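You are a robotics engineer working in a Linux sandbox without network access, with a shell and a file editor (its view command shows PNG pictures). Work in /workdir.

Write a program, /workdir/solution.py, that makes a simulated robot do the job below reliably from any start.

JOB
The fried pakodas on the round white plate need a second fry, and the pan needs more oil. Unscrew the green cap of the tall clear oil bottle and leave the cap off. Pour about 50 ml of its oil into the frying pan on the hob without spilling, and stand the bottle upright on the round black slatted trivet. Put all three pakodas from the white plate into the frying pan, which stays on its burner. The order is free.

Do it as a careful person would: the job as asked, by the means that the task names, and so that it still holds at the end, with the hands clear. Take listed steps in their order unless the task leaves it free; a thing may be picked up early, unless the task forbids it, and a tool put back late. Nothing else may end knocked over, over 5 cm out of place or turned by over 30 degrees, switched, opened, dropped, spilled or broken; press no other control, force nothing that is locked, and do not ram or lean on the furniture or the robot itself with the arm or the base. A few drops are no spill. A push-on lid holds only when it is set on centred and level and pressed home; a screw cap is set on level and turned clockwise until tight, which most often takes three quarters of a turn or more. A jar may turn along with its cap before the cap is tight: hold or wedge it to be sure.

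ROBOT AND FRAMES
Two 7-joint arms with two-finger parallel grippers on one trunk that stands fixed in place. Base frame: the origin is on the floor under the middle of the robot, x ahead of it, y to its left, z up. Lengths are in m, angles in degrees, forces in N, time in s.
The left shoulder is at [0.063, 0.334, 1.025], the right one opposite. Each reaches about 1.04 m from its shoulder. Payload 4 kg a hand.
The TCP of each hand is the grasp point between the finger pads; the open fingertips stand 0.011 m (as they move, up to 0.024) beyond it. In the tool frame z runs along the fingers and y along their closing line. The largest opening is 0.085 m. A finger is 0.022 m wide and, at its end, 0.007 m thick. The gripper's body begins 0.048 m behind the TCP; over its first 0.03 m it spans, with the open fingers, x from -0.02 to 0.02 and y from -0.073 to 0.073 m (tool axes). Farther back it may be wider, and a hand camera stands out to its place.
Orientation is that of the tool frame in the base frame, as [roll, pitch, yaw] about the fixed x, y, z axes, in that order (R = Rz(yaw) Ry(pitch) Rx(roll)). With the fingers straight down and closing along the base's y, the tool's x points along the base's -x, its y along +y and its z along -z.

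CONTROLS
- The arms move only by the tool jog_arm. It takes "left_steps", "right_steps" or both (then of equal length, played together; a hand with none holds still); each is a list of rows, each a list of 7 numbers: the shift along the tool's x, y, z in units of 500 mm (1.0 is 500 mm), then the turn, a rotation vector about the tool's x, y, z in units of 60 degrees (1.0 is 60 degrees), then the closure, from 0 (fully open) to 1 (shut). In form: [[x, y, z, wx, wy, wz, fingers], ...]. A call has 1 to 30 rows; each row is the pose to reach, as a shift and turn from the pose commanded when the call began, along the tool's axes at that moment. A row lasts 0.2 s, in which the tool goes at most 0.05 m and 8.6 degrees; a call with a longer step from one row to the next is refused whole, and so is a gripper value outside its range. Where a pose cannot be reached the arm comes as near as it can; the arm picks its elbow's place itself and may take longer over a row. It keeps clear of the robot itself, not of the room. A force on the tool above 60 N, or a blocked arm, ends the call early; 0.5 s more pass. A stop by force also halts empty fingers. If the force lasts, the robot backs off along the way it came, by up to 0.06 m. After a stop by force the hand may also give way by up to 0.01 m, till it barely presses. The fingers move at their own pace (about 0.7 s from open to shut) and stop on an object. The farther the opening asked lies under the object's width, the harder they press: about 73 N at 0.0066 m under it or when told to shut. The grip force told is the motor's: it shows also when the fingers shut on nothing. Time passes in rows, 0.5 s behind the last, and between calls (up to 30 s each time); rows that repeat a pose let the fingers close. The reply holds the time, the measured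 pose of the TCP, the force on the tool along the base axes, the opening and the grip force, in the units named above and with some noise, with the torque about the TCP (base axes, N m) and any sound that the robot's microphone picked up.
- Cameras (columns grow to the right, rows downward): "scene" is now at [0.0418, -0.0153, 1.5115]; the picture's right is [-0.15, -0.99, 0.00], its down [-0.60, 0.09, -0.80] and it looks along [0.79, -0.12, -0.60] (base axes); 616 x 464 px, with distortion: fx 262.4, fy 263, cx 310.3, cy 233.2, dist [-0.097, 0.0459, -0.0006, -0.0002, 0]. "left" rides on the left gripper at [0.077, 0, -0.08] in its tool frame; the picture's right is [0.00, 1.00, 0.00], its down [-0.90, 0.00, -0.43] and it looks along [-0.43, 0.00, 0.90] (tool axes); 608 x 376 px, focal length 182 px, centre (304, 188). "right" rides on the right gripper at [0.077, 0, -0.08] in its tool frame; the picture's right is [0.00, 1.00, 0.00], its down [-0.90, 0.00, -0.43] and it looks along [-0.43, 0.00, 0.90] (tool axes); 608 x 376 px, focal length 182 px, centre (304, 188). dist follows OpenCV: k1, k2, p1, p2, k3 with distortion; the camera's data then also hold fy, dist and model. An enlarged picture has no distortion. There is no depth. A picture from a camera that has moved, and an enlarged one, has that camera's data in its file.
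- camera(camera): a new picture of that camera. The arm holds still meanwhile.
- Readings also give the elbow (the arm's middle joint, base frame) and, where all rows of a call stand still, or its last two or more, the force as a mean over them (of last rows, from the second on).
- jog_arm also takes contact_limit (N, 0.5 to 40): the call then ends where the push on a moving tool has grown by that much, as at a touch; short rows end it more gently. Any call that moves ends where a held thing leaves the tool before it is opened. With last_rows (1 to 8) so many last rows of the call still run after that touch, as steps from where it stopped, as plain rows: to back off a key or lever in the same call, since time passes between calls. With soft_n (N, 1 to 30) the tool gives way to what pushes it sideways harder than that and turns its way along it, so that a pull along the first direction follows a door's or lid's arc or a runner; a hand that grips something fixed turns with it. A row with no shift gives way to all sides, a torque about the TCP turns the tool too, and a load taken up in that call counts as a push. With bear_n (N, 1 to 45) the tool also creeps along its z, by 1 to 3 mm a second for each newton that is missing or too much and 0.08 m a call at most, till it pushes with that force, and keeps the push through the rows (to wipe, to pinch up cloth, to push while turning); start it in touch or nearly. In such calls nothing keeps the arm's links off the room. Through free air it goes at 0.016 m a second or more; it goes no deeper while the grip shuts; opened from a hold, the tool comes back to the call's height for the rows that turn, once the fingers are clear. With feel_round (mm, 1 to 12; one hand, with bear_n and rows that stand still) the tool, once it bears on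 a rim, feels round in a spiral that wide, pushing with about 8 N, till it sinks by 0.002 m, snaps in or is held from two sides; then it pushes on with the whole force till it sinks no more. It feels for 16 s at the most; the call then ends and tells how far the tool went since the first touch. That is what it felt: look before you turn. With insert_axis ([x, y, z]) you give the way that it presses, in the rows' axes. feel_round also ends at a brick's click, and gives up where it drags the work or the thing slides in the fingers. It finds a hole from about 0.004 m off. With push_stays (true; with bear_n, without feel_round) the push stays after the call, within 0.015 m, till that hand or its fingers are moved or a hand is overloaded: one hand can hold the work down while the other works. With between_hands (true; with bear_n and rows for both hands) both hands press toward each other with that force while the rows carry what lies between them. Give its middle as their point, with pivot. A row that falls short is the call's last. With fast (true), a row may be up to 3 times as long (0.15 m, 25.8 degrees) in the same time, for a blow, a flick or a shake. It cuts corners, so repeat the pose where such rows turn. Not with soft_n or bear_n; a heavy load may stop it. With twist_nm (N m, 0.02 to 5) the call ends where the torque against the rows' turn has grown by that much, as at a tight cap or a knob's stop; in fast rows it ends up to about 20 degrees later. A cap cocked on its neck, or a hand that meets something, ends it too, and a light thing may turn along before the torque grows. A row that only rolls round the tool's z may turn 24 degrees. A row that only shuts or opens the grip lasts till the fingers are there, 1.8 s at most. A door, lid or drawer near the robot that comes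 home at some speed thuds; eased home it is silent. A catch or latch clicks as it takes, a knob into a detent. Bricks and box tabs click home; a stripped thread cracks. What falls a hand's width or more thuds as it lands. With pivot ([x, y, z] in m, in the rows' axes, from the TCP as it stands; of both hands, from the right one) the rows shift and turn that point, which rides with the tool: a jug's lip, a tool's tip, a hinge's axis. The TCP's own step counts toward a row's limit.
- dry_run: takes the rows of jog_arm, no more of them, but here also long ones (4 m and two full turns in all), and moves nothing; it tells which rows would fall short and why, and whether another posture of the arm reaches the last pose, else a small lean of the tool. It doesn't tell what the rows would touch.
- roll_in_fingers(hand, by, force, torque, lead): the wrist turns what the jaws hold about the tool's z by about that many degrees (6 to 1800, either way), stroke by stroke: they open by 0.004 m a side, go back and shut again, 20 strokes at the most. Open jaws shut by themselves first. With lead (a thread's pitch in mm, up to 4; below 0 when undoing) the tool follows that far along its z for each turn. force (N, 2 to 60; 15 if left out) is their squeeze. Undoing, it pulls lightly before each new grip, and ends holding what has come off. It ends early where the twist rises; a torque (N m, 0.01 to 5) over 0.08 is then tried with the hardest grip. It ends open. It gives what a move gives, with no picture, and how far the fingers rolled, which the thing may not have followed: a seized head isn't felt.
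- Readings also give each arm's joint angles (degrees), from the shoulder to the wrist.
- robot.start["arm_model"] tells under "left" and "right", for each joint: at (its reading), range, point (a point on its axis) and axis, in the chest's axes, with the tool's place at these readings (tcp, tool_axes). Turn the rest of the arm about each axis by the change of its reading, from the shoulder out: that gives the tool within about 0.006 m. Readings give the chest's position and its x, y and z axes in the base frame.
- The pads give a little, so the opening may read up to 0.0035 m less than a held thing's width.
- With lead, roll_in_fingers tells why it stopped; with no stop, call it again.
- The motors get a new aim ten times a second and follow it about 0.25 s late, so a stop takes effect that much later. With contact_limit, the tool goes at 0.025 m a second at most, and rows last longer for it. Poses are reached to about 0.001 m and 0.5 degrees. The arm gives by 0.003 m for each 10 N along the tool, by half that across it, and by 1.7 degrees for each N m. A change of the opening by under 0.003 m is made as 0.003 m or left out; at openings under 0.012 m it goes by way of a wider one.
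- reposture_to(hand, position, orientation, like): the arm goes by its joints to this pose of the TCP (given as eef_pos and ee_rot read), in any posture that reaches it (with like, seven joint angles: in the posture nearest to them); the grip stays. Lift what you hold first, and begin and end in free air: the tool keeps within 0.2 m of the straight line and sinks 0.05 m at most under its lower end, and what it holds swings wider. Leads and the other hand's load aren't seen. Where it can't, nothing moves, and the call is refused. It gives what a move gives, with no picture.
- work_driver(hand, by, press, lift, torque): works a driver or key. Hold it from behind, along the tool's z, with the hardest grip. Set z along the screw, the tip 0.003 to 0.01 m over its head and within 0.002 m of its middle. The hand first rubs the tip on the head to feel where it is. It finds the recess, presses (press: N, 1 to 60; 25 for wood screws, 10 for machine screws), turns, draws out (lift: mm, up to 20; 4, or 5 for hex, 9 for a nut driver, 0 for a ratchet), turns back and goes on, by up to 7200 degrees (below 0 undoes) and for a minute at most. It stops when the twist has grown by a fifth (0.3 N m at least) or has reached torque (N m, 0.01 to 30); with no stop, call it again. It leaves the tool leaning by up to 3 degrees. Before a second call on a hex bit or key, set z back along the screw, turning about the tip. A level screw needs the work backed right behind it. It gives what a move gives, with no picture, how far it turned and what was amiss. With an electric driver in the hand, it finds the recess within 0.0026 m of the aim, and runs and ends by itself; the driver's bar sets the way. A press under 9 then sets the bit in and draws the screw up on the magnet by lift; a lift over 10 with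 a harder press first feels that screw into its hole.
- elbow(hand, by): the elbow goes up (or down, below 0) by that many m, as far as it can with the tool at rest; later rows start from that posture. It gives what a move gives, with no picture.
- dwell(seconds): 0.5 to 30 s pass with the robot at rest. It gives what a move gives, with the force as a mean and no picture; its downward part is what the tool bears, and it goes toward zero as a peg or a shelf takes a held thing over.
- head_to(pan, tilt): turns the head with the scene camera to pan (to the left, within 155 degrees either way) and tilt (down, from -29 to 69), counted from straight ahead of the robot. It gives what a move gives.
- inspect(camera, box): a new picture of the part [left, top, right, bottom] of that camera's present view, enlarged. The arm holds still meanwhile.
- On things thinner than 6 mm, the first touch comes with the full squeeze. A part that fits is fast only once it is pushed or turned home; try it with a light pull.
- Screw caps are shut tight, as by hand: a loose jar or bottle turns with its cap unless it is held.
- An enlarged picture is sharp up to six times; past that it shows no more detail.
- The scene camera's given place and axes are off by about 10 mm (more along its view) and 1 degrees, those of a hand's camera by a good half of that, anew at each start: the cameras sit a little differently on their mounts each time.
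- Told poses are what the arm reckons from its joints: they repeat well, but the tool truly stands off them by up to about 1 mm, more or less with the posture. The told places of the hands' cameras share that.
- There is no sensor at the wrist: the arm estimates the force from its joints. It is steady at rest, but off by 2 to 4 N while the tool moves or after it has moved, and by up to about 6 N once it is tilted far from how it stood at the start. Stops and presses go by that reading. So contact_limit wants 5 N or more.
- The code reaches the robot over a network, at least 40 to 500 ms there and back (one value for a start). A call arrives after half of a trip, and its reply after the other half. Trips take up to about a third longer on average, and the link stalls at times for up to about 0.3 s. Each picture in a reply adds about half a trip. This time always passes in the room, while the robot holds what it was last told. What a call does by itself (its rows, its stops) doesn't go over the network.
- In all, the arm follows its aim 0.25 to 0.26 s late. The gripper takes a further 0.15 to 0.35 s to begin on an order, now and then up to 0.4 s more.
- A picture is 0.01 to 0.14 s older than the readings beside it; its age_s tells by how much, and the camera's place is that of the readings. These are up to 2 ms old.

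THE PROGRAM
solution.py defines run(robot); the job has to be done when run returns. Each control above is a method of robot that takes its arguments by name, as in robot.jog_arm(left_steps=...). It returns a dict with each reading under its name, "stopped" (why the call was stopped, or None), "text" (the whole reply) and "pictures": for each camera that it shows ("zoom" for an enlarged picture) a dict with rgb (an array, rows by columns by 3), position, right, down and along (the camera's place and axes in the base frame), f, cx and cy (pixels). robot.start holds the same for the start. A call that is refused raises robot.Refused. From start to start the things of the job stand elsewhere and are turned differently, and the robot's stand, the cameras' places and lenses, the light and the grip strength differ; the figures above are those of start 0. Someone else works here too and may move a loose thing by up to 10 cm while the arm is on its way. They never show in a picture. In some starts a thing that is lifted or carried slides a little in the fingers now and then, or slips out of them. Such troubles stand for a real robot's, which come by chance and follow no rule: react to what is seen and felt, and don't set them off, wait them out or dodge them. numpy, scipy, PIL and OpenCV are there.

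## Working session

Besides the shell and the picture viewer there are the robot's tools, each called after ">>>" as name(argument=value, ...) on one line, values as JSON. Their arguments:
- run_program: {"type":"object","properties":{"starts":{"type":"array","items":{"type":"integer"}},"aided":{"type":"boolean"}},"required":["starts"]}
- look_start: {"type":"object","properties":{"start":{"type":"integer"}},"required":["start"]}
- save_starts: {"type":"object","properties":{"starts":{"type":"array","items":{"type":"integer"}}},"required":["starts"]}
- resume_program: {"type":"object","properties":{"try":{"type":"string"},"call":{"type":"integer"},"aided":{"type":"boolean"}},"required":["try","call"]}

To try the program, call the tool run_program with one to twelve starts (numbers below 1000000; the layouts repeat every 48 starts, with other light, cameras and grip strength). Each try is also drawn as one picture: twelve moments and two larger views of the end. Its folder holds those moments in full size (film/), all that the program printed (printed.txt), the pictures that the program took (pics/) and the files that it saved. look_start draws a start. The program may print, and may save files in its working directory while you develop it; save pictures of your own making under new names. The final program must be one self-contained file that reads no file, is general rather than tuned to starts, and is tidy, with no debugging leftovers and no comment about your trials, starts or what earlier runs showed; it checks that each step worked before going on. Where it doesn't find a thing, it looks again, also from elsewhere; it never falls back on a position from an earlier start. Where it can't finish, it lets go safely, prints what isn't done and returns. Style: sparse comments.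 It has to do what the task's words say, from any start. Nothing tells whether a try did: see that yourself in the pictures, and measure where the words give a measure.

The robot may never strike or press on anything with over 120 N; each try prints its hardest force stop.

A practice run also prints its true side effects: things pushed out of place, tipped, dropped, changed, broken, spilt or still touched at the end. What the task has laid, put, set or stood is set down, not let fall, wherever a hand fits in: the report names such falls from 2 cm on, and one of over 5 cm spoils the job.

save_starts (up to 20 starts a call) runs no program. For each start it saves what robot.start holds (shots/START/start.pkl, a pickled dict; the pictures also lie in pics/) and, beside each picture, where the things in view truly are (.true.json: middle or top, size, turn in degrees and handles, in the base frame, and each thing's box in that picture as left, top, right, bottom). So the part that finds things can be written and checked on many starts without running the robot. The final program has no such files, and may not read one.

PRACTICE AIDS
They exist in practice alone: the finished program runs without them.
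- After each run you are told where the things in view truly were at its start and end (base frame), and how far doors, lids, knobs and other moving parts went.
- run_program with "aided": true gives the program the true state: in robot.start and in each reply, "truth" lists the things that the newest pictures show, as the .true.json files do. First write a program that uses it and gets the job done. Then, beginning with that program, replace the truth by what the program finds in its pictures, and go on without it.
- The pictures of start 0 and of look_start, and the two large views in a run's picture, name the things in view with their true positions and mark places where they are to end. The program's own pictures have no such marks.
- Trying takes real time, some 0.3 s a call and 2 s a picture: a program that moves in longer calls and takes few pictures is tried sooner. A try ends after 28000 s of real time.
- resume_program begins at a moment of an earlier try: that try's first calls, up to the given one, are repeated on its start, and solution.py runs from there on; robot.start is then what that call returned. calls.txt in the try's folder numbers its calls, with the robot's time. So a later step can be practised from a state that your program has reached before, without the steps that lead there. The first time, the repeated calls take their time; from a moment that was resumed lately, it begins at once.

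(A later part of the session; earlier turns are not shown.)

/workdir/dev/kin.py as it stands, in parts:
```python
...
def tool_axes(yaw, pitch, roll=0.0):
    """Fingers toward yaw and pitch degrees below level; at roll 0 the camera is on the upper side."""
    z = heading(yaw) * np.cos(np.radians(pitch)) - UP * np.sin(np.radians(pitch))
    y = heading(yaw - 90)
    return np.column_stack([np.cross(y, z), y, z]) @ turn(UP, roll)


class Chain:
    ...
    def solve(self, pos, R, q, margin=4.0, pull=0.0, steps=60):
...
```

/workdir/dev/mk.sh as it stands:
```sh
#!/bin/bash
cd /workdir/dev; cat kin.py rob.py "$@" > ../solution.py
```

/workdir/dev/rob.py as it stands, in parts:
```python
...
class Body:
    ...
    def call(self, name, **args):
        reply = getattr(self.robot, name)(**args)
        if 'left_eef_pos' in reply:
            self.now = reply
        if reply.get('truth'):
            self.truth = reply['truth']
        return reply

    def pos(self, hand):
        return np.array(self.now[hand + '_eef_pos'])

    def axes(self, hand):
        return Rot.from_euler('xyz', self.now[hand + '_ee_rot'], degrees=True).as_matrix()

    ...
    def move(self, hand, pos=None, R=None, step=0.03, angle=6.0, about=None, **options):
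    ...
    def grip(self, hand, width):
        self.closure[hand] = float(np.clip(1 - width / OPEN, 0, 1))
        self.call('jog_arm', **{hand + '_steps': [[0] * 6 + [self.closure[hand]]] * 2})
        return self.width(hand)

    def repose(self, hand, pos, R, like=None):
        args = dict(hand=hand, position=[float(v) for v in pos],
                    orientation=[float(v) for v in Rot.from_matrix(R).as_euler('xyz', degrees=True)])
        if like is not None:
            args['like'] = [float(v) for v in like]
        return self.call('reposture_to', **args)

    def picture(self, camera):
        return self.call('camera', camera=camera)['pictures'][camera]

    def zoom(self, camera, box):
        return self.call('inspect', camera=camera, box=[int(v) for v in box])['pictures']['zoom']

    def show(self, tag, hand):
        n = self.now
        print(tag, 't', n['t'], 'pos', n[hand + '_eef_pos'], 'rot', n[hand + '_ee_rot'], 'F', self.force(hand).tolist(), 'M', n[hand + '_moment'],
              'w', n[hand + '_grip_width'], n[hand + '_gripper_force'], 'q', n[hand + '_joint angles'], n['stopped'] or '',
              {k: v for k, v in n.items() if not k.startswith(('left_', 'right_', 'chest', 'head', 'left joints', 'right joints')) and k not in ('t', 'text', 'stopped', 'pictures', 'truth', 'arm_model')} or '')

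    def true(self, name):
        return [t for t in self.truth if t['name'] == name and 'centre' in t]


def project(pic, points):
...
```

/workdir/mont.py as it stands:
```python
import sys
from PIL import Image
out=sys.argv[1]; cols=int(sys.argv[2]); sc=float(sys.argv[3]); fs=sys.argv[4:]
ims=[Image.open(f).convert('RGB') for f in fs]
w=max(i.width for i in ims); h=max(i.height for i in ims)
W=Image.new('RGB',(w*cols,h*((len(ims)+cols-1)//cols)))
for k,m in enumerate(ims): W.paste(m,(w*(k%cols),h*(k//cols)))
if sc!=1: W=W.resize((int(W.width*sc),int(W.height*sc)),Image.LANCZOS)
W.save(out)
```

View /workdir/pics/m.png

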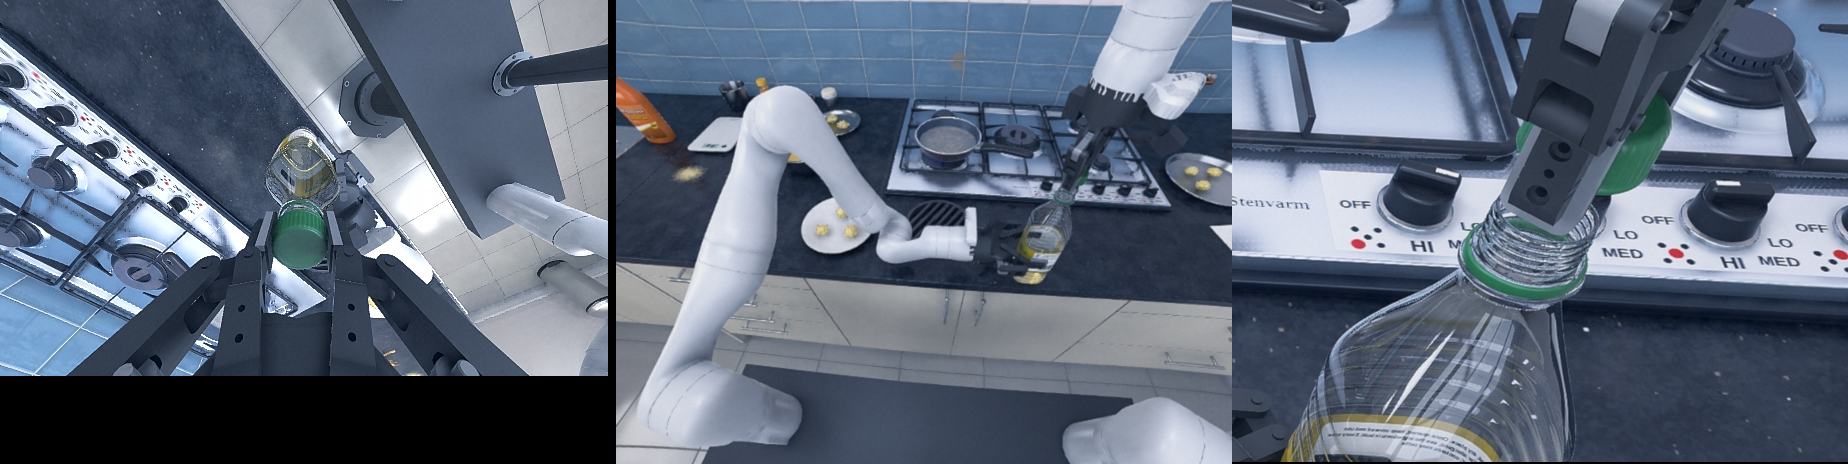

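```bash
cd /workdir; cat runs/007_start8/calls.txt | tail -6; cd dev; cat > e3.py <<'E'
def run(robot):
    b=Body(robot); b.closure={'left':1.0,'right':1.0}
    b.move('right',[0.45,-0.42,1.18]); b.move('right',[0.45,-0.42,0.92]); b.show('r','right')
    b.move('right',[0.45,-0.42,0.87],step=0.003,contact_limit=6); b.show('cap down','right')
    b.grip('right',0.06); b.move('right',[0.45,-0.42,1.2]); print(b.true('lid'))
    def w(tag,s=2):
        r=b.call('dwell',seconds=s); print(tag,r['t'],r['left_mean force'],r['left_moment'],r['left_grip_width'],r['left_joint angles'])
    w('on counter')
    R=tool_axes(-90,0)
    b.move('left',b.pos('left')+[0,0,0.03],step=0.01); w('lifted')
    b.move('left',b.pos('left')+[0,0,0.12]); w('lifted'); w('again');w('again',10)
    b.move('left',[0.6,0.05,1.1],tool_axes(-40,0)); w('mid')
    P=np.array([0.84,0.15,1.1]); R=tool_axes(-10,0)
    b.move('left',P,R); w('P'); b.show('P','left')
    for k in range(3):
        b.move('left',P+[0,0,0.03],R); w('up')
        b.move('left',P,R); w('down')
    for k in range(2):
      for a in (20,40,42,44,20,0):
        p0=b.pos('left'); R0=b.axes('left')
        b.move('left',P,tool_axes(-10,0,a)); w('roll %d'%a)
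    b.picture('scene'); b.picture('left')
E
./mk.sh e3.py
```

```text
26 48.2 s camera
27 88.9 s roll_in_fingers
28 89.2 s camera
29 91.6 s jog_arm
30 91.9 s camera
31 92.4 s inspect
```

>>> resume_program(try="007_start8", call=31, aided=true)

```text
start 8: the program ran to its end; ended at 219 s after 54 calls; force stops 0; side effects: oil bottle is still touched; picture: runs/008_start8/film.png
truly, at the start (base frame, m): sunflower oil bottle middle [0.408, -0.21, 1.006], turned 180.0 degrees; frying pan middle [0.804, -0.076, 0.948], turned -114.0 degrees; trivet top [0.529, 0.012, 0.888], turned 148.0 degrees; pakoda middle [0.485, 0.32, 0.889], turned -90.0 degrees; pakoda middle [0.485, 0.24, 0.888], turned -90.0 degrees; pakoda middle [0.55, 0.28, 0.889], turned -90.0 degrees; lid middle [0.408, -0.21, 1.137], turned 180.0 degrees; trivet middle [0.529, 0.012, 0.879], turned 148.0 degrees; side plate middle [0.51, 0.28, 0.88], turned -90.0 degrees
truly, at the end (base frame, m): sunflower oil bottle middle [0.843, 0.15, 1.135], turned -103.0 degrees; frying pan middle [0.804, -0.076, 0.948], turned -114.0 degrees; trivet top [0.529, 0.012, 0.888], turned 148.0 degrees; pakoda middle [0.485, 0.32, 0.889], turned -90.0 degrees; pakoda middle [0.485, 0.24, 0.888], turned -90.0 degrees; pakoda middle [0.55, 0.28, 0.889], turned -90.0 degrees; lid middle [0.451, -0.419, 0.879], turned -130.0 degrees; large burner crown middle [0.826, 0.013, 0.895], turned -90.0 degrees; left pan support middle [0.957, 0.014, 0.903], turned -90.0 degrees; middle knob middle [0.688, -0.456, 0.904], turned to 0.0 degrees (shut 0.0, open 160.0); back left knob middle [0.688, -0.378, 0.904], turned to 0.0 degrees (shut 0.0, open 160.0); back right knob middle [0.688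, -0.534, 0.904], turned to 0.0 degrees (shut 0.0, open 160.0); front left knob middle [0.688, -0.3, 0.904], turned to 160.0 degrees (shut 0.0, open 160.0); medium burner cap middle [1.061, 0.02, 0.906], turned -90.0 degrees; medium burner crown middle [1.061, 0.02, 0.895], turned -90.0 degrees; front right knob middle [0.688, -0.612, 0.904], turned to 0.0 degrees (shut 0.0, open 160.0)
truly, parts that move: front left knob turns from 0 (shut) to 160 (open) degrees: 160 at the start, 160 to 160 on the way, 160 at the end; back left knob turns from 0 (shut) to 160 (open) degrees: 0 at the start, 0 to 0 on the way, 0 at the end; middle knob turns from 0 (shut) to 160 (open) degrees: 0 at the start, 0 to 0 on the way, 0 at the end; back right knob turns from 0 (shut) to 160 (open) degrees: 0 at the start, 0 to 0 on the way, 0 at the end; front right knob turns from 0 (shut) to 160 (open) degrees: 0 at the start, 0 to 0 on the way, 0 at the end; right hob cupboard door turns from 0 (shut) to 108 (open) degrees: 0 at the start, 0 to 0 on the way, 0 at the end
709 [9.1, 38.9, -35.4, 110.1, 66.0, -52.8, -20.9]
again 118.2 [-1.35, 1.46, -3.39] [-0.04, -0.04, 0.02] 0.0709 [9.1, 38.9, -35.4, 110.1, 66.0, -52.8, -20.9]
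again 129.1 [-1.32, 1.46, -3.35] [-0.02, -0.03, 0.01] 0.0709 [9.1, 38.9, -35.4, 110.1, 66.0, -52.8, -20.9]
mid 135.1 [-5.0, 0.62, -0.58] [0.16, 0.2, 0.18] 0.0709 [-2.1, 31.0, -22.5, 129.8, 24.2, -66.0, 2.0]
P 140.5 [-4.9, 1.64, -1.02] [-0.12, 0.51, -0.09] 0.0709 [7.3, 43.2, -11.9, 96.0, -7.9, -49.6, 13.2]
P t 140.5 pos [0.8395, 0.1499, 1.1005] rot [103.9, -90.0, 66.3] F [-4.9, 1.64, -1.02] M [-0.12, 0.51, -0.09] w 0.0709 60.2 q [7.3, 43.2, -11.9, 96.0, -7.9, -49.6, 13.2]  
up 144.6 [-5.13, 0.53, -0.4] [-0.02, 0.65, -0.28] 0.0709 [6.9, 40.3, -12.0, 94.8, -7.8, -45.6, 13.3]
down 148.6 [-4.9, 1.28, 1.21] [0.0, 0.7, -0.08] 0.0709 [7.5, 43.2, -11.6, 95.8, -7.9, -49.6, 13.1]
up 152.6 [-5.45, 1.04, 0.03] [-0.13, 0.45, -0.1] 0.0709 [7.6, 40.2, -11.4, 94.7, -8.9, -45.6, 13.7]
down 156.6 [-4.23, 1.42, 0.82] [0.16, 0.83, -0.14] 0.0709 [7.6, 43.2, -11.3, 95.9, -7.8, -49.6, 12.9]
up 160.5 [-4.82, 0.99, -0.18] [0.05, 0.44, -0.39] 0.0709 [7.7, 40.2, -11.2, 94.7, -8.8, -45.5, 13.5]
down 164.6 [-5.67, 0.18, 0.44] [0.1, 0.68, 0.08] 0.0709 [7.8, 43.2, -11.1, 96.0, -7.8, -49.7, 12.7]
roll 20 169.0 [-5.62, 0.99, 0.78] [-0.11, 0.63, -0.18] 0.0709 [12.4, 42.6, -3.4, 96.1, -6.2, -49.1, 26.5]
roll 40 173.4 [-4.8, 0.42, 0.3] [-0.01, 0.47, -0.01] 0.0709 [17.4, 42.2, 4.2, 96.3, -5.6, -48.1, 40.5]
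roll 42 177.3 [-5.05, 1.58, 0.26] [-0.24, 0.65, -0.05] 0.0709 [18.1, 42.3, 5.2, 96.5, -5.6, -48.6, 42.3]
roll 44 181.3 [-6.15, 0.58, 0.32] [-0.21, 0.67, -0.02] 0.0709 [19.0, 42.4, 6.2, 96.2, -6.4, -48.4, 44.1]
roll 20 185.9 [-5.06, 2.29, -0.81] [0.04, 0.45, -0.34] 0.0709 [12.9, 42.4, -2.8, 96.1, -6.7, -48.9, 26.5]
roll 0 191.1 [-5.11, 0.38, 0.57] [0.09, 0.73, -0.09] 0.0709 [7.4, 43.2, -11.7, 96.1, -7.8, -49.9, 13.2]
roll 20 196.3 [-6.29, 0.76, 0.44] [-0.11, 0.54, -0.03] 0.0709 [12.1, 42.5, -4.1, 96.0, -6.9, -48.7, 26.9]
roll 40 200.8 [-4.98, 1.33, 0.63] [-0.07, 0.53, -0.24] 0.0709 [17.0, 42.5, 3.9, 96.2, -5.1, -48.8, 41.2]
roll 42 204.6 [-5.44, 1.1, 0.45] [-0.05, 0.72, -0.22] 0.0709 [17.8, 42.3, 4.6, 96.3, -6.2, -48.2, 42.7]
roll 44 208.6 [-6.08, 0.57, -0.24] [-0.14, 0.39, -0.12] 0.0709 [18.0, 42.2, 5.4, 96.4, -5.0, -48.3, 44.0]
roll 20 213.3 [-5.18, 1.71, -0.57] [-0.02, 0.5, -0.59] 0.0709 [12.8, 42.6, -3.3, 96.1, -7.1, -49.3, 27.1]
roll 0 217.7 [-5.11, 1.33, -0.63] [-0.09, 0.36, -0.21] 0.0709 [7.9, 43.3, -10.9, 95.9, -7.7, -49.9, 12.2]
```

```bash
cd /workdir; cat runs/008_start8/calls.txt | tail -3; head -4 runs/008_start8/printed.txt; cd dev; cat > e4.py <<'E'
def run(robot):
    b=Body(robot); b.closure={'left':1.0,'right':0.3}
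    b.call('head_to',pan=2,tilt=35)
    # right hand looks at the pour from the right front
    b.move('right',[0.55,-0.3,1.15],tool_axes(180+40,90)); b.show('r','right')
    lip=np.array([0.174,0.0135,0.003])
    def w(tag,n):
        out=[]
        for i in range(n):
            r=b.call('dwell',seconds=1); out.append(r['left_mean force'][2])
        print(tag,r['t'],out,r['left_grip_width'],r.get('sound',''))
    for a in (50,60,70,74,76,78,80,82,84,86,88,90):
        R=tool_axes(-10,0,a)
        h=max(1.02,0.94+0.174*np.cos(np.radians(a))+0.06)
        L=np.array([0.84,0.02,h])
        b.move('left',L-R@lip,R,about=lip,angle=4)
        w('roll %d'%a,5)
        if a==50: p=b.picture('scene')
        c=project(p,[0.84,0.08,1.02]); b.zoom('scene',[c[0]-68,c[1]-51,c[0]+68,c[1]+51]); b.picture('left')
    print(b.now['text'])
E
./mk.sh e4.py
```

```text
83 217.7 s dwell
84 218.0 s camera
85 218.5 s camera
r t 97.0 pos [0.4515, -0.4196, 0.9197] rot [-179.7, 0.0, -130.1] F [-0.1, 1.6, 0.0] M [-0.44, -0.13, 0.11] w 0.036 65.9 q [-55.6, 73.1, -108.8, 104.7, 68.6, 102.9, 175.5]  
cap down t 100.0 pos [0.4502, -0.4194, 0.8937] rot [-179.7, -0.1, -130.1] F [0.9, 1.0, 1.5] M [-0.23, 0.02, 0.23] w 0.036 65.8 q [-55.8, 75.1, -106.5, 107.3, 70.9, 100.8, 174.5] stopped in row 11 (right hand): the force on the tool changed by as much as was asked; the commanded pose now lies on the row's line, as far along as the tool got {'stopped in row 11 (right hand)': "the force on the tool changed by as much as was asked; the commanded pose now lies on the row's line, as far along as the tool got"}
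[{'name': 'lid', 'centre': [0.451, -0.419, 0.879], 'size': [0.037, 0.037, 0.018], 'yaw': -130.0, 'tilt': 0, 'foot_top_z': [0.87, 0.888]}]
on counter 106.5 [-1.95, 2.6, -1.47] [-0.17, -0.17, -0.04] 0.0709 [13.8, 58.3, -28.4, 111.7, 62.9, -62.4, -0.1]
```

>>> resume_program(try="008_start8", call=85, aided=true)

```text
start 8: the program ran to its end; ended at 359 s after 99 calls; force stops 0; side effects: oil bottle tipped; oil bottle is still touched; picture: runs/009_start8/film.png
truly, at the start (base frame, m): sunflower oil bottle middle [0.408, -0.21, 1.006], turned 180.0 degrees; frying pan middle [0.804, -0.076, 0.948], turned -114.0 degrees; trivet top [0.529, 0.012, 0.888], turned 148.0 degrees; pakoda middle [0.485, 0.32, 0.889], turned -90.0 degrees; pakoda middle [0.485, 0.24, 0.888], turned -90.0 degrees; pakoda middle [0.55, 0.28, 0.889], turned -90.0 degrees; lid middle [0.408, -0.21, 1.137], turned 180.0 degrees; trivet middle [0.529, 0.012, 0.879], turned 148.0 degrees; side plate middle [0.51, 0.28, 0.88], turned -90.0 degrees
truly, at the end (base frame, m): sunflower oil bottle middle [0.863, 0.162, 1.032], turned 171.0 degrees; frying pan middle [0.804, -0.076, 0.948], turned -114.0 degrees; trivet top [0.529, 0.012, 0.888], turned 148.0 degrees; pakoda middle [0.485, 0.32, 0.889], turned -90.0 degrees; pakoda middle [0.485, 0.24, 0.888], turned -90.0 degrees; pakoda middle [0.55, 0.28, 0.889], turned -90.0 degrees; large burner crown middle [0.826, 0.013, 0.895], turned -90.0 degrees; left pan support middle [0.957, 0.014, 0.903], turned -90.0 degrees; lid middle [0.449, -0.417, 0.879], turned -130.0 degrees; front left knob middle [0.688, -0.3, 0.904], turned to 160.0 degrees (shut 0.0, open 160.0); back left knob middle [0.688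, -0.378, 0.904], turned to 0.0 degrees (shut 0.0, open 160.0); lump of batter middle [0.996, 0.404, 0.884]; medium burner cap middle [1.061, 0.02, 0.906], turned -90.0 degrees; middle knob middle [0.688, -0.456, 0.904], turned to 0.0 degrees (shut 0.0, open 160.0); medium burner crown middle [1.061, 0.02, 0.895], turned -90.0 degrees; batter bowl middle [0.78, 0.455, 0.911], turned -90.0 degrees
truly, parts that move: front left knob turns from 0 (shut) to 160 (open) degrees: 160 at the start, 160 to 160 on the way, 160 at the end; back left knob turns from 0 (shut) to 160 (open) degrees: 0 at the start, 0 to 0 on the way, 0 at the end; middle knob turns from 0 (shut) to 160 (open) degrees: 0 at the start, 0 to 0 on the way, 0 at the end; back right knob turns from 0 (shut) to 160 (open) degrees: 0 at the start, 0 to 0 on the way, 0 at the end; front right knob turns from 0 (shut) to 160 (open) degrees: 0 at the start, 0 to 0 on the way, 0 at the end; right hob cupboard door turns from 0 (shut) to 108 (open) degrees: 0 at the start, 0 to 0 on the way, 0 at the end
r t 221.7 pos [0.5149, -0.3377, 1.1091] rot [-179.5, 0.2, -137.0] F [0.6, 2.4, 0.9] M [-0.38, 0.05, 0.05] w 0.0605 0.0 q [-36.0, 55.6, -110.6, 70.1, 61.4, 117.6, 175.3]  {'right hand out of reach, approached as far as the arm can': 'row 5 (row 5: joint 6, 7 at its end (1 is at the shoulder); short by 0.01 m and 0.0 degrees)'}
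roll 50 234.2 [0.11, 0.1, 0.1, 0.11, 0.1] 0.0709 
roll 60 246.2 [0.13, 0.15, 0.16, 0.17, 0.18] 0.0709 
roll 70 257.7 [0.41, 0.39, 0.38, 0.38, 0.37] 0.0709 
roll 74 268.8 [-0.93, -0.93, -0.92, -0.93, -0.9] 0.0709 
roll 76 279.9 [-0.15, -0.14, -0.12, -0.12, -0.13] 0.0709 
roll 78 290.9 [0.39, 0.4, 0.4, 0.38, 0.41] 0.0709 
roll 80 302.0 [-0.49, -0.51, -0.5, -0.51, -0.53] 0.0709 
roll 82 313.1 [0.96, 0.96, 0.95, 0.96, 0.97] 0.0709 
roll 84 324.2 [-0.35, -0.38, -0.39, -0.4, -0.39] 0.0709 
roll 86 335.4 [-0.92, -0.91, -0.92, -0.93, -0.93] 0.0709 
roll 88 346.5 [-0.45, -0.46, -0.46, -0.47, -0.49] 0.0709 
roll 90 357.6 [-0.4, -0.4, -0.39, -0.39, -0.37] 0.0709 
t: 357.6
left_eef_pos: [0.8672, 0.1921, 1.0337]
left_ee_rot: [-89.9, 0.0, -99.8]
left_wrist_force: [-5.5, 1.0, -0.4]
left_mean force: [-5.47, 0.99, -0.37]
left_moment: [0.12, 0.62, -0.15]
left_grip_width: 0.0709
left_gripper_force: 60.5
left_joint angles: [24.4, 52.9, 24.5, 94.2, 0.9, -54.9, 70.1]
left_elbow: [0.3689, 0.196, 1.277]
right_eef_pos: [0.515, -0.3378, 1.1091]
right_ee_rot: [-179.4, 0.3, -137.0]
right_wrist_force: [1.2, 2.3, 1.0]
right_mean force: [1.08, 2.35, 0.95]
right_moment: [-0.34, -0.03, 0.09]
right_grip_width: 0.0605
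right_gripper_force: 0.0
right_joint angles: [-36.1, 55.6, -110.7, 70.3, 61.4, 117.4, 175.3]
right_elbow: [0.329, -0.5438, 1.267]
chest position: [-0.0, -0.0, 1.0248]
chest axes: [[1.0, 0.0, -0.0001], [0.0, 1.0, 0.0], [0.0001, 0.0, 1.0]]
head pan, tilt: [2.0, 35.1]
```

```bash
cd /workdir; F=$(ls runs/009_start8/pics/*.png | tail -18); echo $F; python3 mont.py pics/m.png 4 0.75 $(echo $F | tr ' ' '\n' | sed -n '1,2p;7,8p;11,18p')
```

```text
runs/009_start8/pics/149_zoom.png runs/009_start8/pics/150_left.png runs/009_start8/pics/158_zoom.png runs/009_start8/pics/159_left.png runs/009_start8/pics/167_zoom.png runs/009_start8/pics/168_left.png runs/009_start8/pics/175_zoom.png runs/009_start8/pics/176_left.png runs/009_start8/pics/184_zoom.png runs/009_start8/pics/185_left.png runs/009_start8/pics/193_zoom.png runs/009_start8/pics/194_left.png runs/009_start8/pics/201_zoom.png runs/009_start8/pics/202_left.png runs/009_start8/pics/210_zoom.png runs/009_start8/pics/211_left.png runs/009_start8/pics/218_zoom.png runs/009_start8/pics/219_left.png
```

View /workdir/pics/m.png

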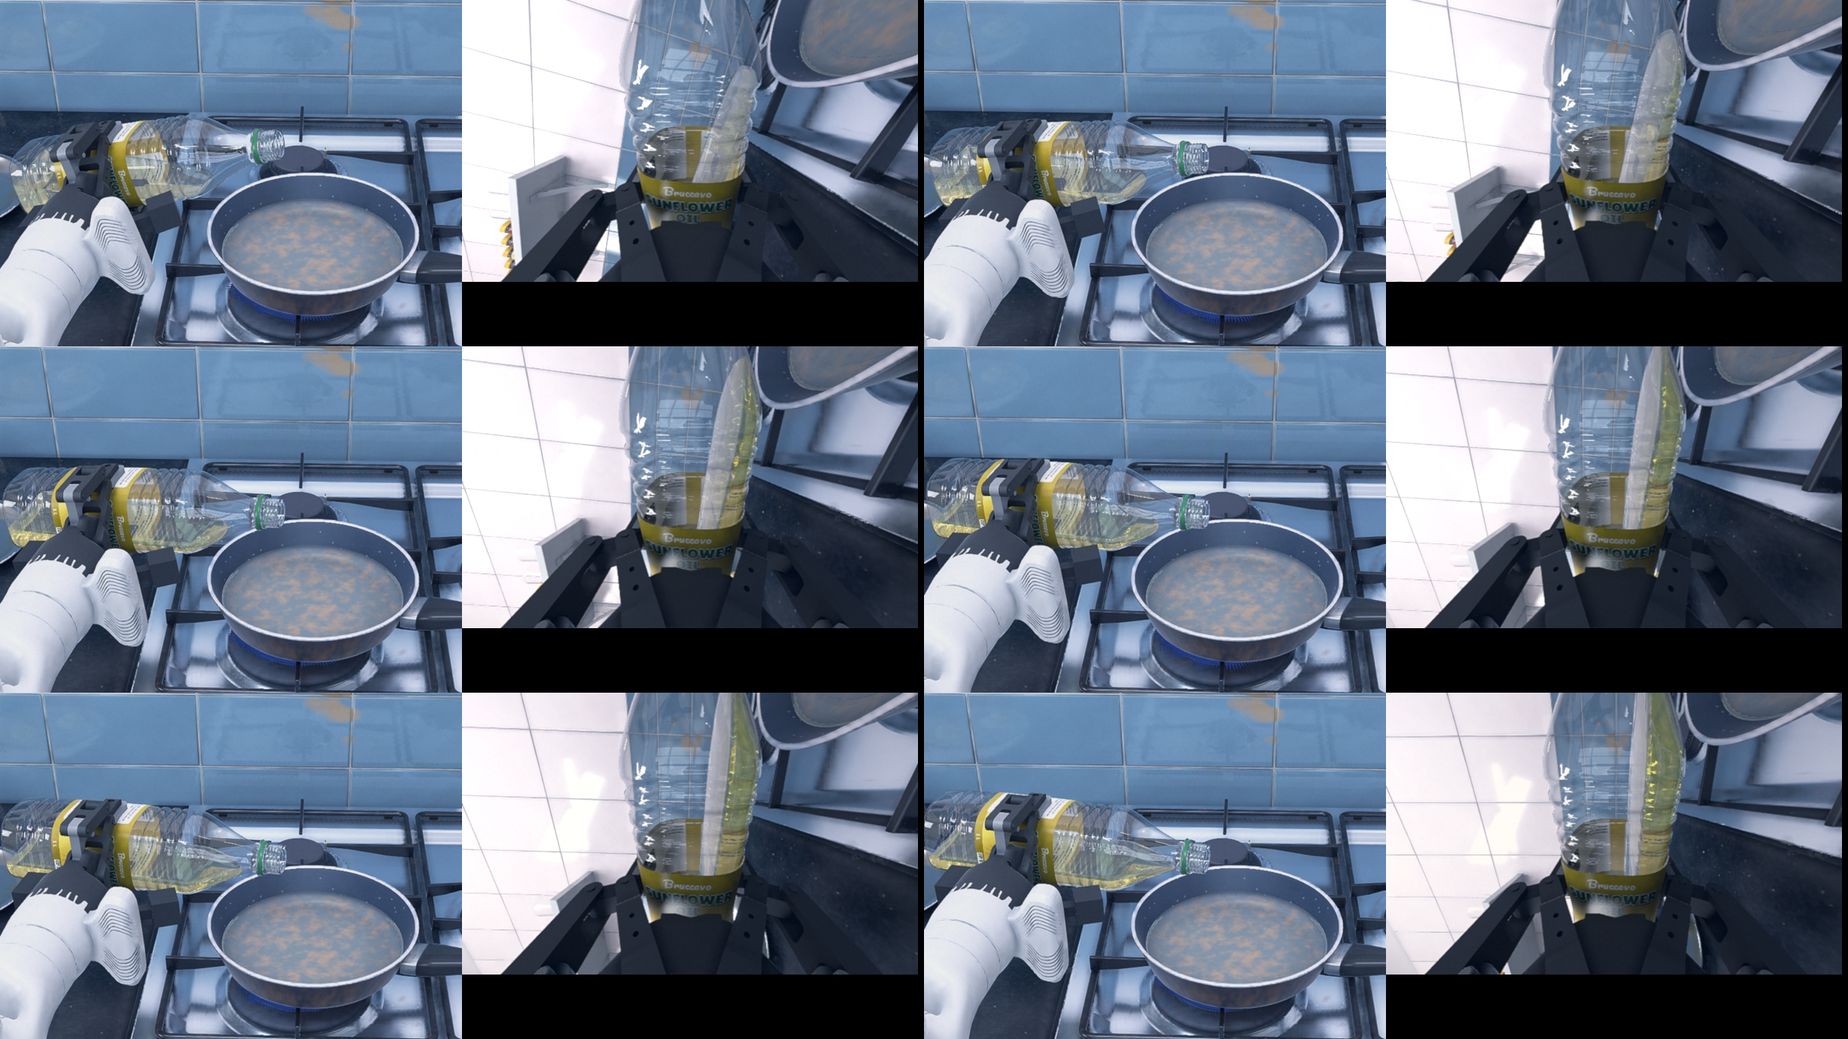

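```bash
cd /workdir; cat runs/009_start8/calls.txt | tail -1; cd dev; cat > e5.py <<'E'
def run(robot):
    b=Body(robot); b.closure={'left':1.0,'right':0.3}
    lip=np.array([0.174,0.0135,0.003])
    p=b.picture('scene'); c=project(p,[0.84,0.03,0.99])
    box=[c[0]-52,c[1]-39,c[0]+52,c[1]+39]
    for a in (91,92,93,94,95,96,97):
        R=tool_axes(-10,0,a)
        L=np.array([0.84,0.02,1.02])
        r=b.move('left',L-R@lip,R,about=lip,angle=4)
        out=[(r['t'],r['left_wrist_force'][2])]
        b.zoom('scene',box)
        for i in range(8):
            r=b.call('dwell',seconds=1); out.append(r['left_mean force'][2])
        print(a,r['t'],out,r['left_ee_rot'],[l for l in r['text'].split('\n') if 'sound' in l or 'hear' in l])
        b.zoom('scene',box)
E
./mk.sh e5.py
```

```text
184 358.4 s camera
```

>>> resume_program(try="009_start8", call=184, aided=true)

```text
start 8: the program ran to its end; ended at 476 s after 78 calls; force stops 0; side effects: oil bottle tipped; oil bottle is still touched; picture: runs/010_start8/film.png
truly, at the start (base frame, m): sunflower oil bottle middle [0.408, -0.21, 1.006], turned 180.0 degrees; frying pan middle [0.804, -0.076, 0.948], turned -114.0 degrees; trivet top [0.529, 0.012, 0.888], turned 148.0 degrees; pakoda middle [0.485, 0.32, 0.889], turned -90.0 degrees; pakoda middle [0.485, 0.24, 0.888], turned -90.0 degrees; pakoda middle [0.55, 0.28, 0.889], turned -90.0 degrees; lid middle [0.408, -0.21, 1.137], turned 180.0 degrees; trivet middle [0.529, 0.012, 0.879], turned 148.0 degrees; side plate middle [0.51, 0.28, 0.88], turned -90.0 degrees
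truly, at the end (base frame, m): sunflower oil bottle middle [0.863, 0.159, 1.049], turned 108.0 degrees; frying pan middle [0.804, -0.076, 0.948], turned -114.0 degrees; trivet top [0.529, 0.012, 0.888], turned 148.0 degrees; pakoda middle [0.485, 0.32, 0.889], turned -90.0 degrees; pakoda middle [0.485, 0.24, 0.888], turned -90.0 degrees; pakoda middle [0.55, 0.28, 0.889], turned -90.0 degrees; large burner crown middle [0.826, 0.013, 0.895], turned -90.0 degrees; lid middle [0.449, -0.417, 0.879], turned -130.0 degrees; left pan support middle [0.957, 0.014, 0.903], turned -90.0 degrees; front left knob middle [0.688, -0.3, 0.904], turned to 160.0 degrees (shut 0.0, open 160.0); back left knob middle [0.688, -0.378, 0.904], turned to 0.0 degrees (shut 0.0, open 160.0); middle knob middle [0.688, -0.456, 0.904], turned to 0.0 degrees (shut 0.0, open 160.0); medium burner cap middle [1.061, 0.02, 0.906], turned -90.0 degrees; medium burner crown middle [1.061, 0.02, 0.895], turned -90.0 degrees; batter bowl middle [0.78, 0.455, 0.911], turned -90.0 degrees; back right knob middle [0.688, -0.534, 0.904], turned to 0.0 degrees (shut 0.0, open 160.0)
truly, parts that move: middle knob turns from 0 (shut) to 160 (open) degrees: 0 at the start, 0 to 0 on the way, 0 at the end; back left knob turns from 0 (shut) to 160 (open) degrees: 0 at the start, 0 to 0 on the way, 0 at the end; back right knob turns from 0 (shut) to 160 (open) degrees: 0 at the start, 0 to 0 on the way, 0 at the end; front left knob turns from 0 (shut) to 160 (open) degrees: 160 at the start, 160 to 160 on the way, 160 at the end; front right knob turns from 0 (shut) to 160 (open) degrees: 0 at the start, 0 to 0 on the way, 0 at the end
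91 375.2 [(360.1, -0.3), -0.48, -0.48, -0.47, -0.42, -0.41, -0.41, -0.4, -0.41] [-90.1, 1.0, -100.3] []
92 391.8 [(376.7, 0.0), -0.14, -0.14, -0.15, -0.14, -0.15, -0.13, -0.12, -0.11] [-89.9, 2.1, -99.8] []
93 408.5 [(393.3, -0.1), -0.02, 0.0, 0.06, 0.1, 0.13, 0.12, 0.12, 0.13] [-90.0, 2.6, -99.8] []
94 425.1 [(410.0, 0.1), 0.2, 0.31, 0.38, 0.43, 0.49, 0.54, 0.61, 0.64] [-89.9, 4.3, -100.3] []
95 441.8 [(426.7, -0.6), -0.53, -0.47, -0.45, -0.41, -0.38, -0.39, -0.39, -0.38] [-90.0, 4.8, -99.8] []
96 458.4 [(443.3, 0.7), 0.78, 0.87, 0.93, 0.96, 0.99, 1.02, 1.05, 1.08] [-89.9, 6.4, -100.3] []
97 474.9 [(459.9, 2.1), 2.02, 2.07, 2.09, 2.1, 2.12, 2.14, 2.15, 2.16] [-90.0, 7.0, -99.8] []
```

```bash
cd /workdir; F=$(ls runs/010_start8/pics/*.png | tail -14); python3 mont.py pics/m.png 3 1 $(echo $F | tr ' ' '\n' | sed -n '3p;5,8p;14p')
```

```text
(no output)
```

View /workdir/pics/m.png

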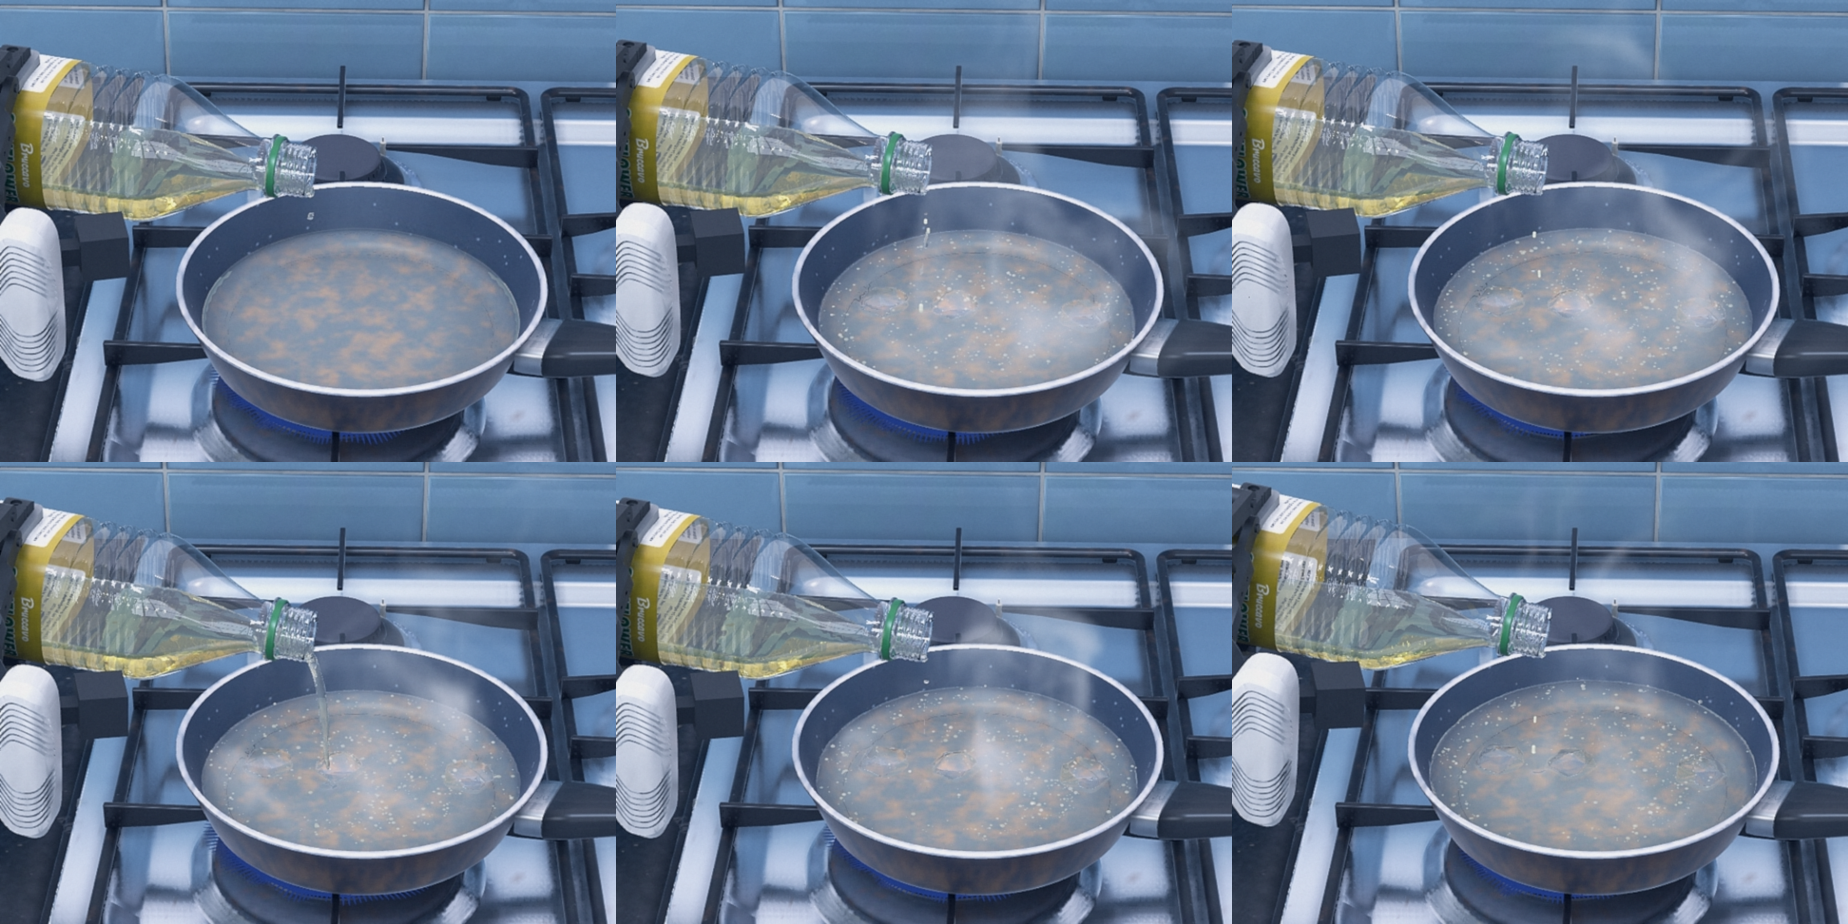

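```bash
cd /workdir/dev; cat > e6.py <<'E'
def run(robot):
    b=Body(robot)
    B=np.array(b.true('sunflower oil bottle')[0]['centre'])
    K=[np.array(t['centre']) for t in b.true('pakoda')]
    b.move('right',[0.38,-0.42,1.25])
    b.move('left',[0.42,0.15,1.22])
    Rd=b.axes('left')
    k=K[0]
    b.move('left',[k[0],k[1],1.02],Rd); b.grip('left',0.06); b.picture('left')
    b.move('left',[k[0],k[1],0.903],Rd,step=0.02); b.show('at','left'); b.picture('left')
    for w in (0.05,0.044,0.04,0.036,0.032,0.028,0.024,0.0):
        b.grip('left',w); b.show('grip %g'%w,'left')
    b.zoom('left',[230,220,380,340])
    b.grip('left',0.06); b.zoom('left',[230,220,380,340]); b.move('left',[k[0],k[1],1.1],Rd); b.grip('left',0.085); print(b.true('pakoda'))
    b.move('left',[0.42,0.15,1.2])
    R=tool_axes(-50,0); d=R[:,2]
    p=np.r_[B[:2],1.05]-0.13*d
    q=b.chain['left'].solve(p,R,[20,50,-10,120,60,-70,0],pull=10); print(q)
    b.repose('left',p,R,q); b.show('side','left')
    b.move('left',np.r_[B[:2],0.97]-0.08*d,R); b.move('left',np.r_[B[:2],0.97]-0.08*d,R); b.picture('left')
    b.move('left',np.r_[B[:2],0.97]-0.003*d,R,step=0.005,contact_limit=6); b.show('in','left')
    b.picture('left'); print(b.true('sunflower oil bottle'))
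    for w in (0.081,0.078):
        b.grip('left',w); b.show('grip %g'%w,'left')
    b.picture('left'); print(b.true('sunflower oil bottle'))
E
./mk.sh e6.py
```

```text
(no output)
```

>>> run_program(starts=[8], aided=true)

```text
start 8: the program crashed; ended at 36 s after 22 calls; force stops 0; side effects: pakoda broken; picture: runs/011_start8/film.png
truly, at the start (base frame, m): sunflower oil bottle middle [0.408, -0.21, 1.006], turned 180.0 degrees; frying pan middle [0.804, -0.076, 0.948], turned -114.0 degrees; trivet top [0.529, 0.012, 0.888], turned 148.0 degrees; pakoda middle [0.485, 0.32, 0.889], turned -90.0 degrees; pakoda middle [0.485, 0.24, 0.888], turned -90.0 degrees; pakoda middle [0.55, 0.28, 0.889], turned -90.0 degrees; lid middle [0.408, -0.21, 1.137], turned 180.0 degrees; trivet middle [0.529, 0.012, 0.879], turned 148.0 degrees; side plate middle [0.51, 0.28, 0.88], turned -90.0 degrees
truly, at the end (base frame, m): sunflower oil bottle middle [0.408, -0.21, 1.006], turned 180.0 degrees; frying pan middle [0.804, -0.076, 0.948], turned -114.0 degrees; trivet top [0.529, 0.012, 0.888], turned 148.0 degrees; pakoda middle [0.486, 0.315, 0.888], turned -80.0 degrees; pakoda middle [0.483, 0.242, 0.888], turned -91.0 degrees; pakoda middle [0.549, 0.281, 0.889], turned -91.0 degrees; lid middle [0.408, -0.21, 1.137], turned 180.0 degrees; side plate middle [0.509, 0.282, 0.88], turned -91.0 degrees; trivet middle [0.529, 0.012, 0.879], turned 148.0 degrees
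truly, parts that move: top drawer slides from 0 (shut) to 475 (open) mm: 0 at the start, 0 to 0 on the way, 0 at the end; left hob cupboard door turns from 0 (shut) to 108 (open) degrees: 0 at the start, 0 to 0 on the way, 0 at the end
32, 0.9033] rot [-179.7, 0.2, 180.0] F [-0.64, 0.73, 2.82] M [-0.01, -0.3, -0.29] w 0.0403 0.2 q [-13.7, 26.6, -20.7, 102.7, 11.2, 52.5, 168.3]  
grip 0.036 t 20.0 pos [0.4848, 0.32, 0.9035] rot [-179.7, 0.2, 180.0] F [-0.46, 0.37, 2.06] M [-0.12, -0.13, -0.05] w 0.0367 1.8 q [-13.7, 26.6, -20.7, 102.7, 11.2, 52.6, 168.2]  
grip 0.032 t 21.4 pos [0.4848, 0.3199, 0.9036] rot [-179.7, 0.2, 180.0] F [-0.17, 0.12, 1.24] M [-0.15, -0.19, -0.06] w 0.0328 13.3 q [-13.7, 26.6, -20.7, 102.7, 11.2, 52.6, 168.2]  
grip 0.028 t 23.0 pos [0.4848, 0.3199, 0.9037] rot [-179.7, 0.2, 180.0] F [-0.1, 0.0, 1.11] M [-0.14, -0.17, -0.07] w 0.0313 22.1 q [-13.7, 26.6, -20.7, 102.7, 11.2, 52.6, 168.2]  
grip 0.024 t 25.1 pos [0.485, 0.3198, 0.9037] rot [-179.8, 0.2, 180.0] F [-0.31, 0.0, 3.09] M [-0.13, -0.19, -0.07] w 0.0281 22.8 q [-13.6, 26.6, -20.7, 102.7, 11.3, 52.6, 168.1]  
grip 0 t 26.6 pos [0.4852, 0.3197, 0.904] rot [180.0, 0.2, 179.9] F [-0.34, -0.06, 3.79] M [-0.14, -0.17, -0.06] w 0.0205 60.0 q [-13.5, 26.5, -20.6, 102.6, 11.4, 52.6, 168.0]  
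[{'name': 'pakoda', 'centre': [0.486, 0.315, 0.888], 'size': [0.037, 0.032, 0.025], 'yaw': -80.0, 'tilt': 12, 'foot_top_z': [0.872, 0.904]}, {'name': 'pakoda', 'centre': [0.483, 0.242, 0.888], 'size': [0.038, 0.033, 0.023], 'yaw': -91.0, 'tilt': 0, 'foot_top_z': [0.876, 0.9]}, {'name': 'pakoda', 'centre': [0.549, 0.281, 0.889], 'size': [0.036, 0.031, 0.025], 'yaw': -91.0, 'tilt': 0, 'foot_top_z': [0.876, 0.901]}]
None
Traceback (most recent call last):
  File "solution.py", line 190, in run
    b.repose('left',p,R,q); b.show('side','left')
    ~~~~~~~~^^^^^^^^^^^^^^
  File "solution.py", line 143, in repose
    return self.call('reposture_to', **args)
           ~~~~~~~~~^^^^^^^^^^^^^^^^^^^^^^^^
  File "solution.py", line 85, in call
    reply = getattr(self.robot, name)(**args)
Refused: it found no way there; nothing moved
```

```bash
cd /workdir; head -5 runs/011_start8/printed.txt; python3 mont.py pics/m.png 2 1 $(ls runs/011_start8/pics/*.png | tail -4)
```

```text
at t 13.0 pos [0.485, 0.3197, 0.9027] rot [180.0, 0.1, 180.0] F [-0.8, 0.9, 0.8] M [-0.13, -0.22, -0.13] w 0.0605 0.1 q [-13.4, 26.7, -20.6, 102.7, 11.5, 52.6, 167.8]  
grip 0.05 t 15.1 pos [0.4848, 0.3197, 0.9032] rot [179.9, 0.2, 180.0] F [-0.92, 1.08, 0.71] M [-0.15, -0.12, -0.1] w 0.0504 0.0 q [-13.3, 26.6, -20.5, 102.7, 11.5, 52.6, 167.8]  
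grip 0.044 t 16.7 pos [0.4847, 0.3199, 0.9036] rot [-179.6, 0.2, -180.0] F [-0.69, 0.77, 1.63] M [0.0, -0.14, 0.01] w 0.0443 0.1 q [-13.9, 26.6, -20.8, 102.7, 11.0, 52.5, 168.4]  
grip 0.04 t 18.1 pos [0.4849, 0.32, 0.9033] rot [-179.7, 0.2, 180.0] F [-0.64, 0.73, 2.82] M [-0.01, -0.3, -0.29] w 0.0403 0.2 q [-13.7, 26.6, -20.7, 102.7, 11.2, 52.5, 168.3]  
grip 0.036 t 20.0 pos [0.4848, 0.32, 0.9035] rot [-179.7, 0.2, 180.0] F [-0.46, 0.37, 2.06] M [-0.12, -0.13, -0.05] w 0.0367 1.8 q [-13.7, 26.6, -20.7, 102.7, 11.2, 52.6, 168.2]  
```

View /workdir/pics/m.png

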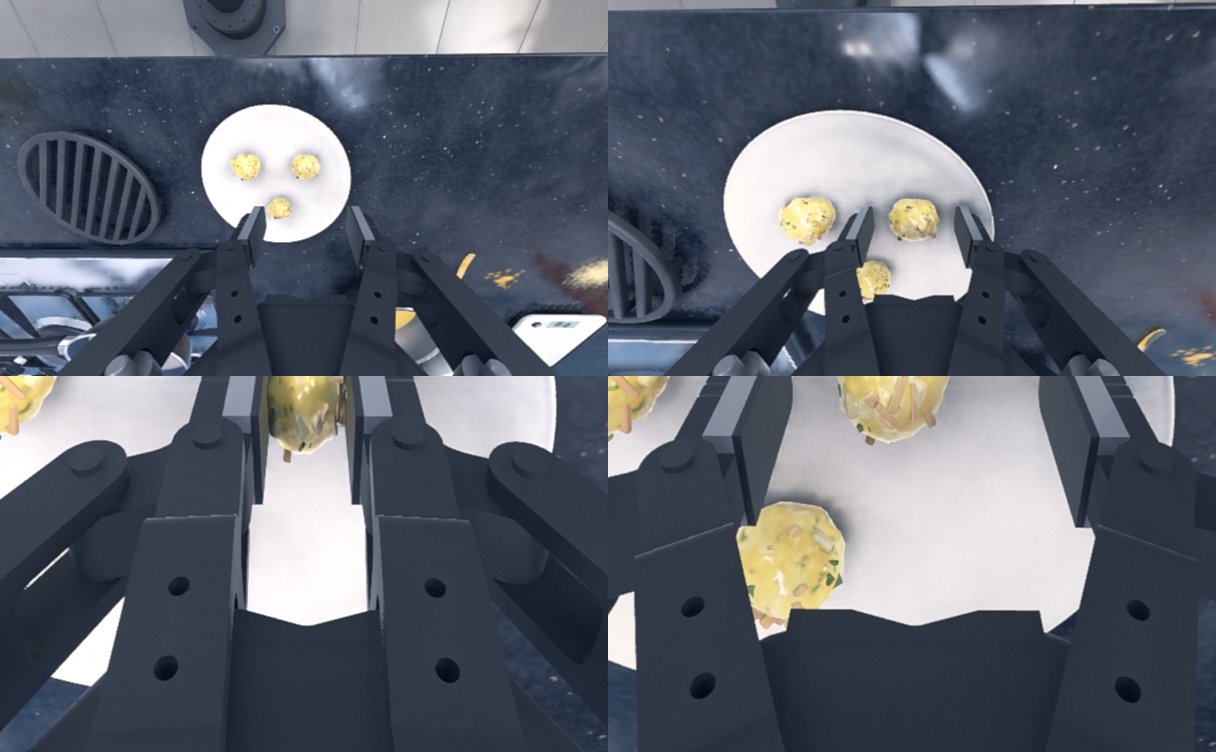

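```bash
cd /workdir/dev; cat > e7.py <<'E'
def run(robot):
    b=Body(robot)
    B=np.array(b.true('sunflower oil bottle')[0]['centre'])
    b.move('right',[0.38,-0.42,1.25])
    b.move('left',[0.42,0.15,1.22])
    R=tool_axes(-78,0); d=R[:,2]
    p=np.r_[B[:2],1.05]-0.2*d
    q=b.chain['left'].solve(p,R,[0,50,-20,120,70,-70,0],pull=10); print(q)
    b.repose('left',p,R,q); b.show('side','left')
    pic=b.picture('left');c=project(pic,B); b.zoom('left',[c[0]-90,c[1]-90,c[0]+90,c[1]+80])
    b.move('left',np.r_[B[:2],0.97]-0.08*d,R); b.move('left',np.r_[B[:2],0.97]-0.08*d,R); b.picture('left')
    b.move('left',np.r_[B[:2],0.97]-0.003*d,R,step=0.005,contact_limit=6); b.show('in','left')
    b.picture('left'); print(b.true('sunflower oil bottle'))
    for w in (0.081,0.078):
        b.grip('left',w); b.show('grip %g'%w,'left')
    b.picture('left'); print(b.true('sunflower oil bottle'))
E
./mk.sh e7.py
```

```text
(no output)
```

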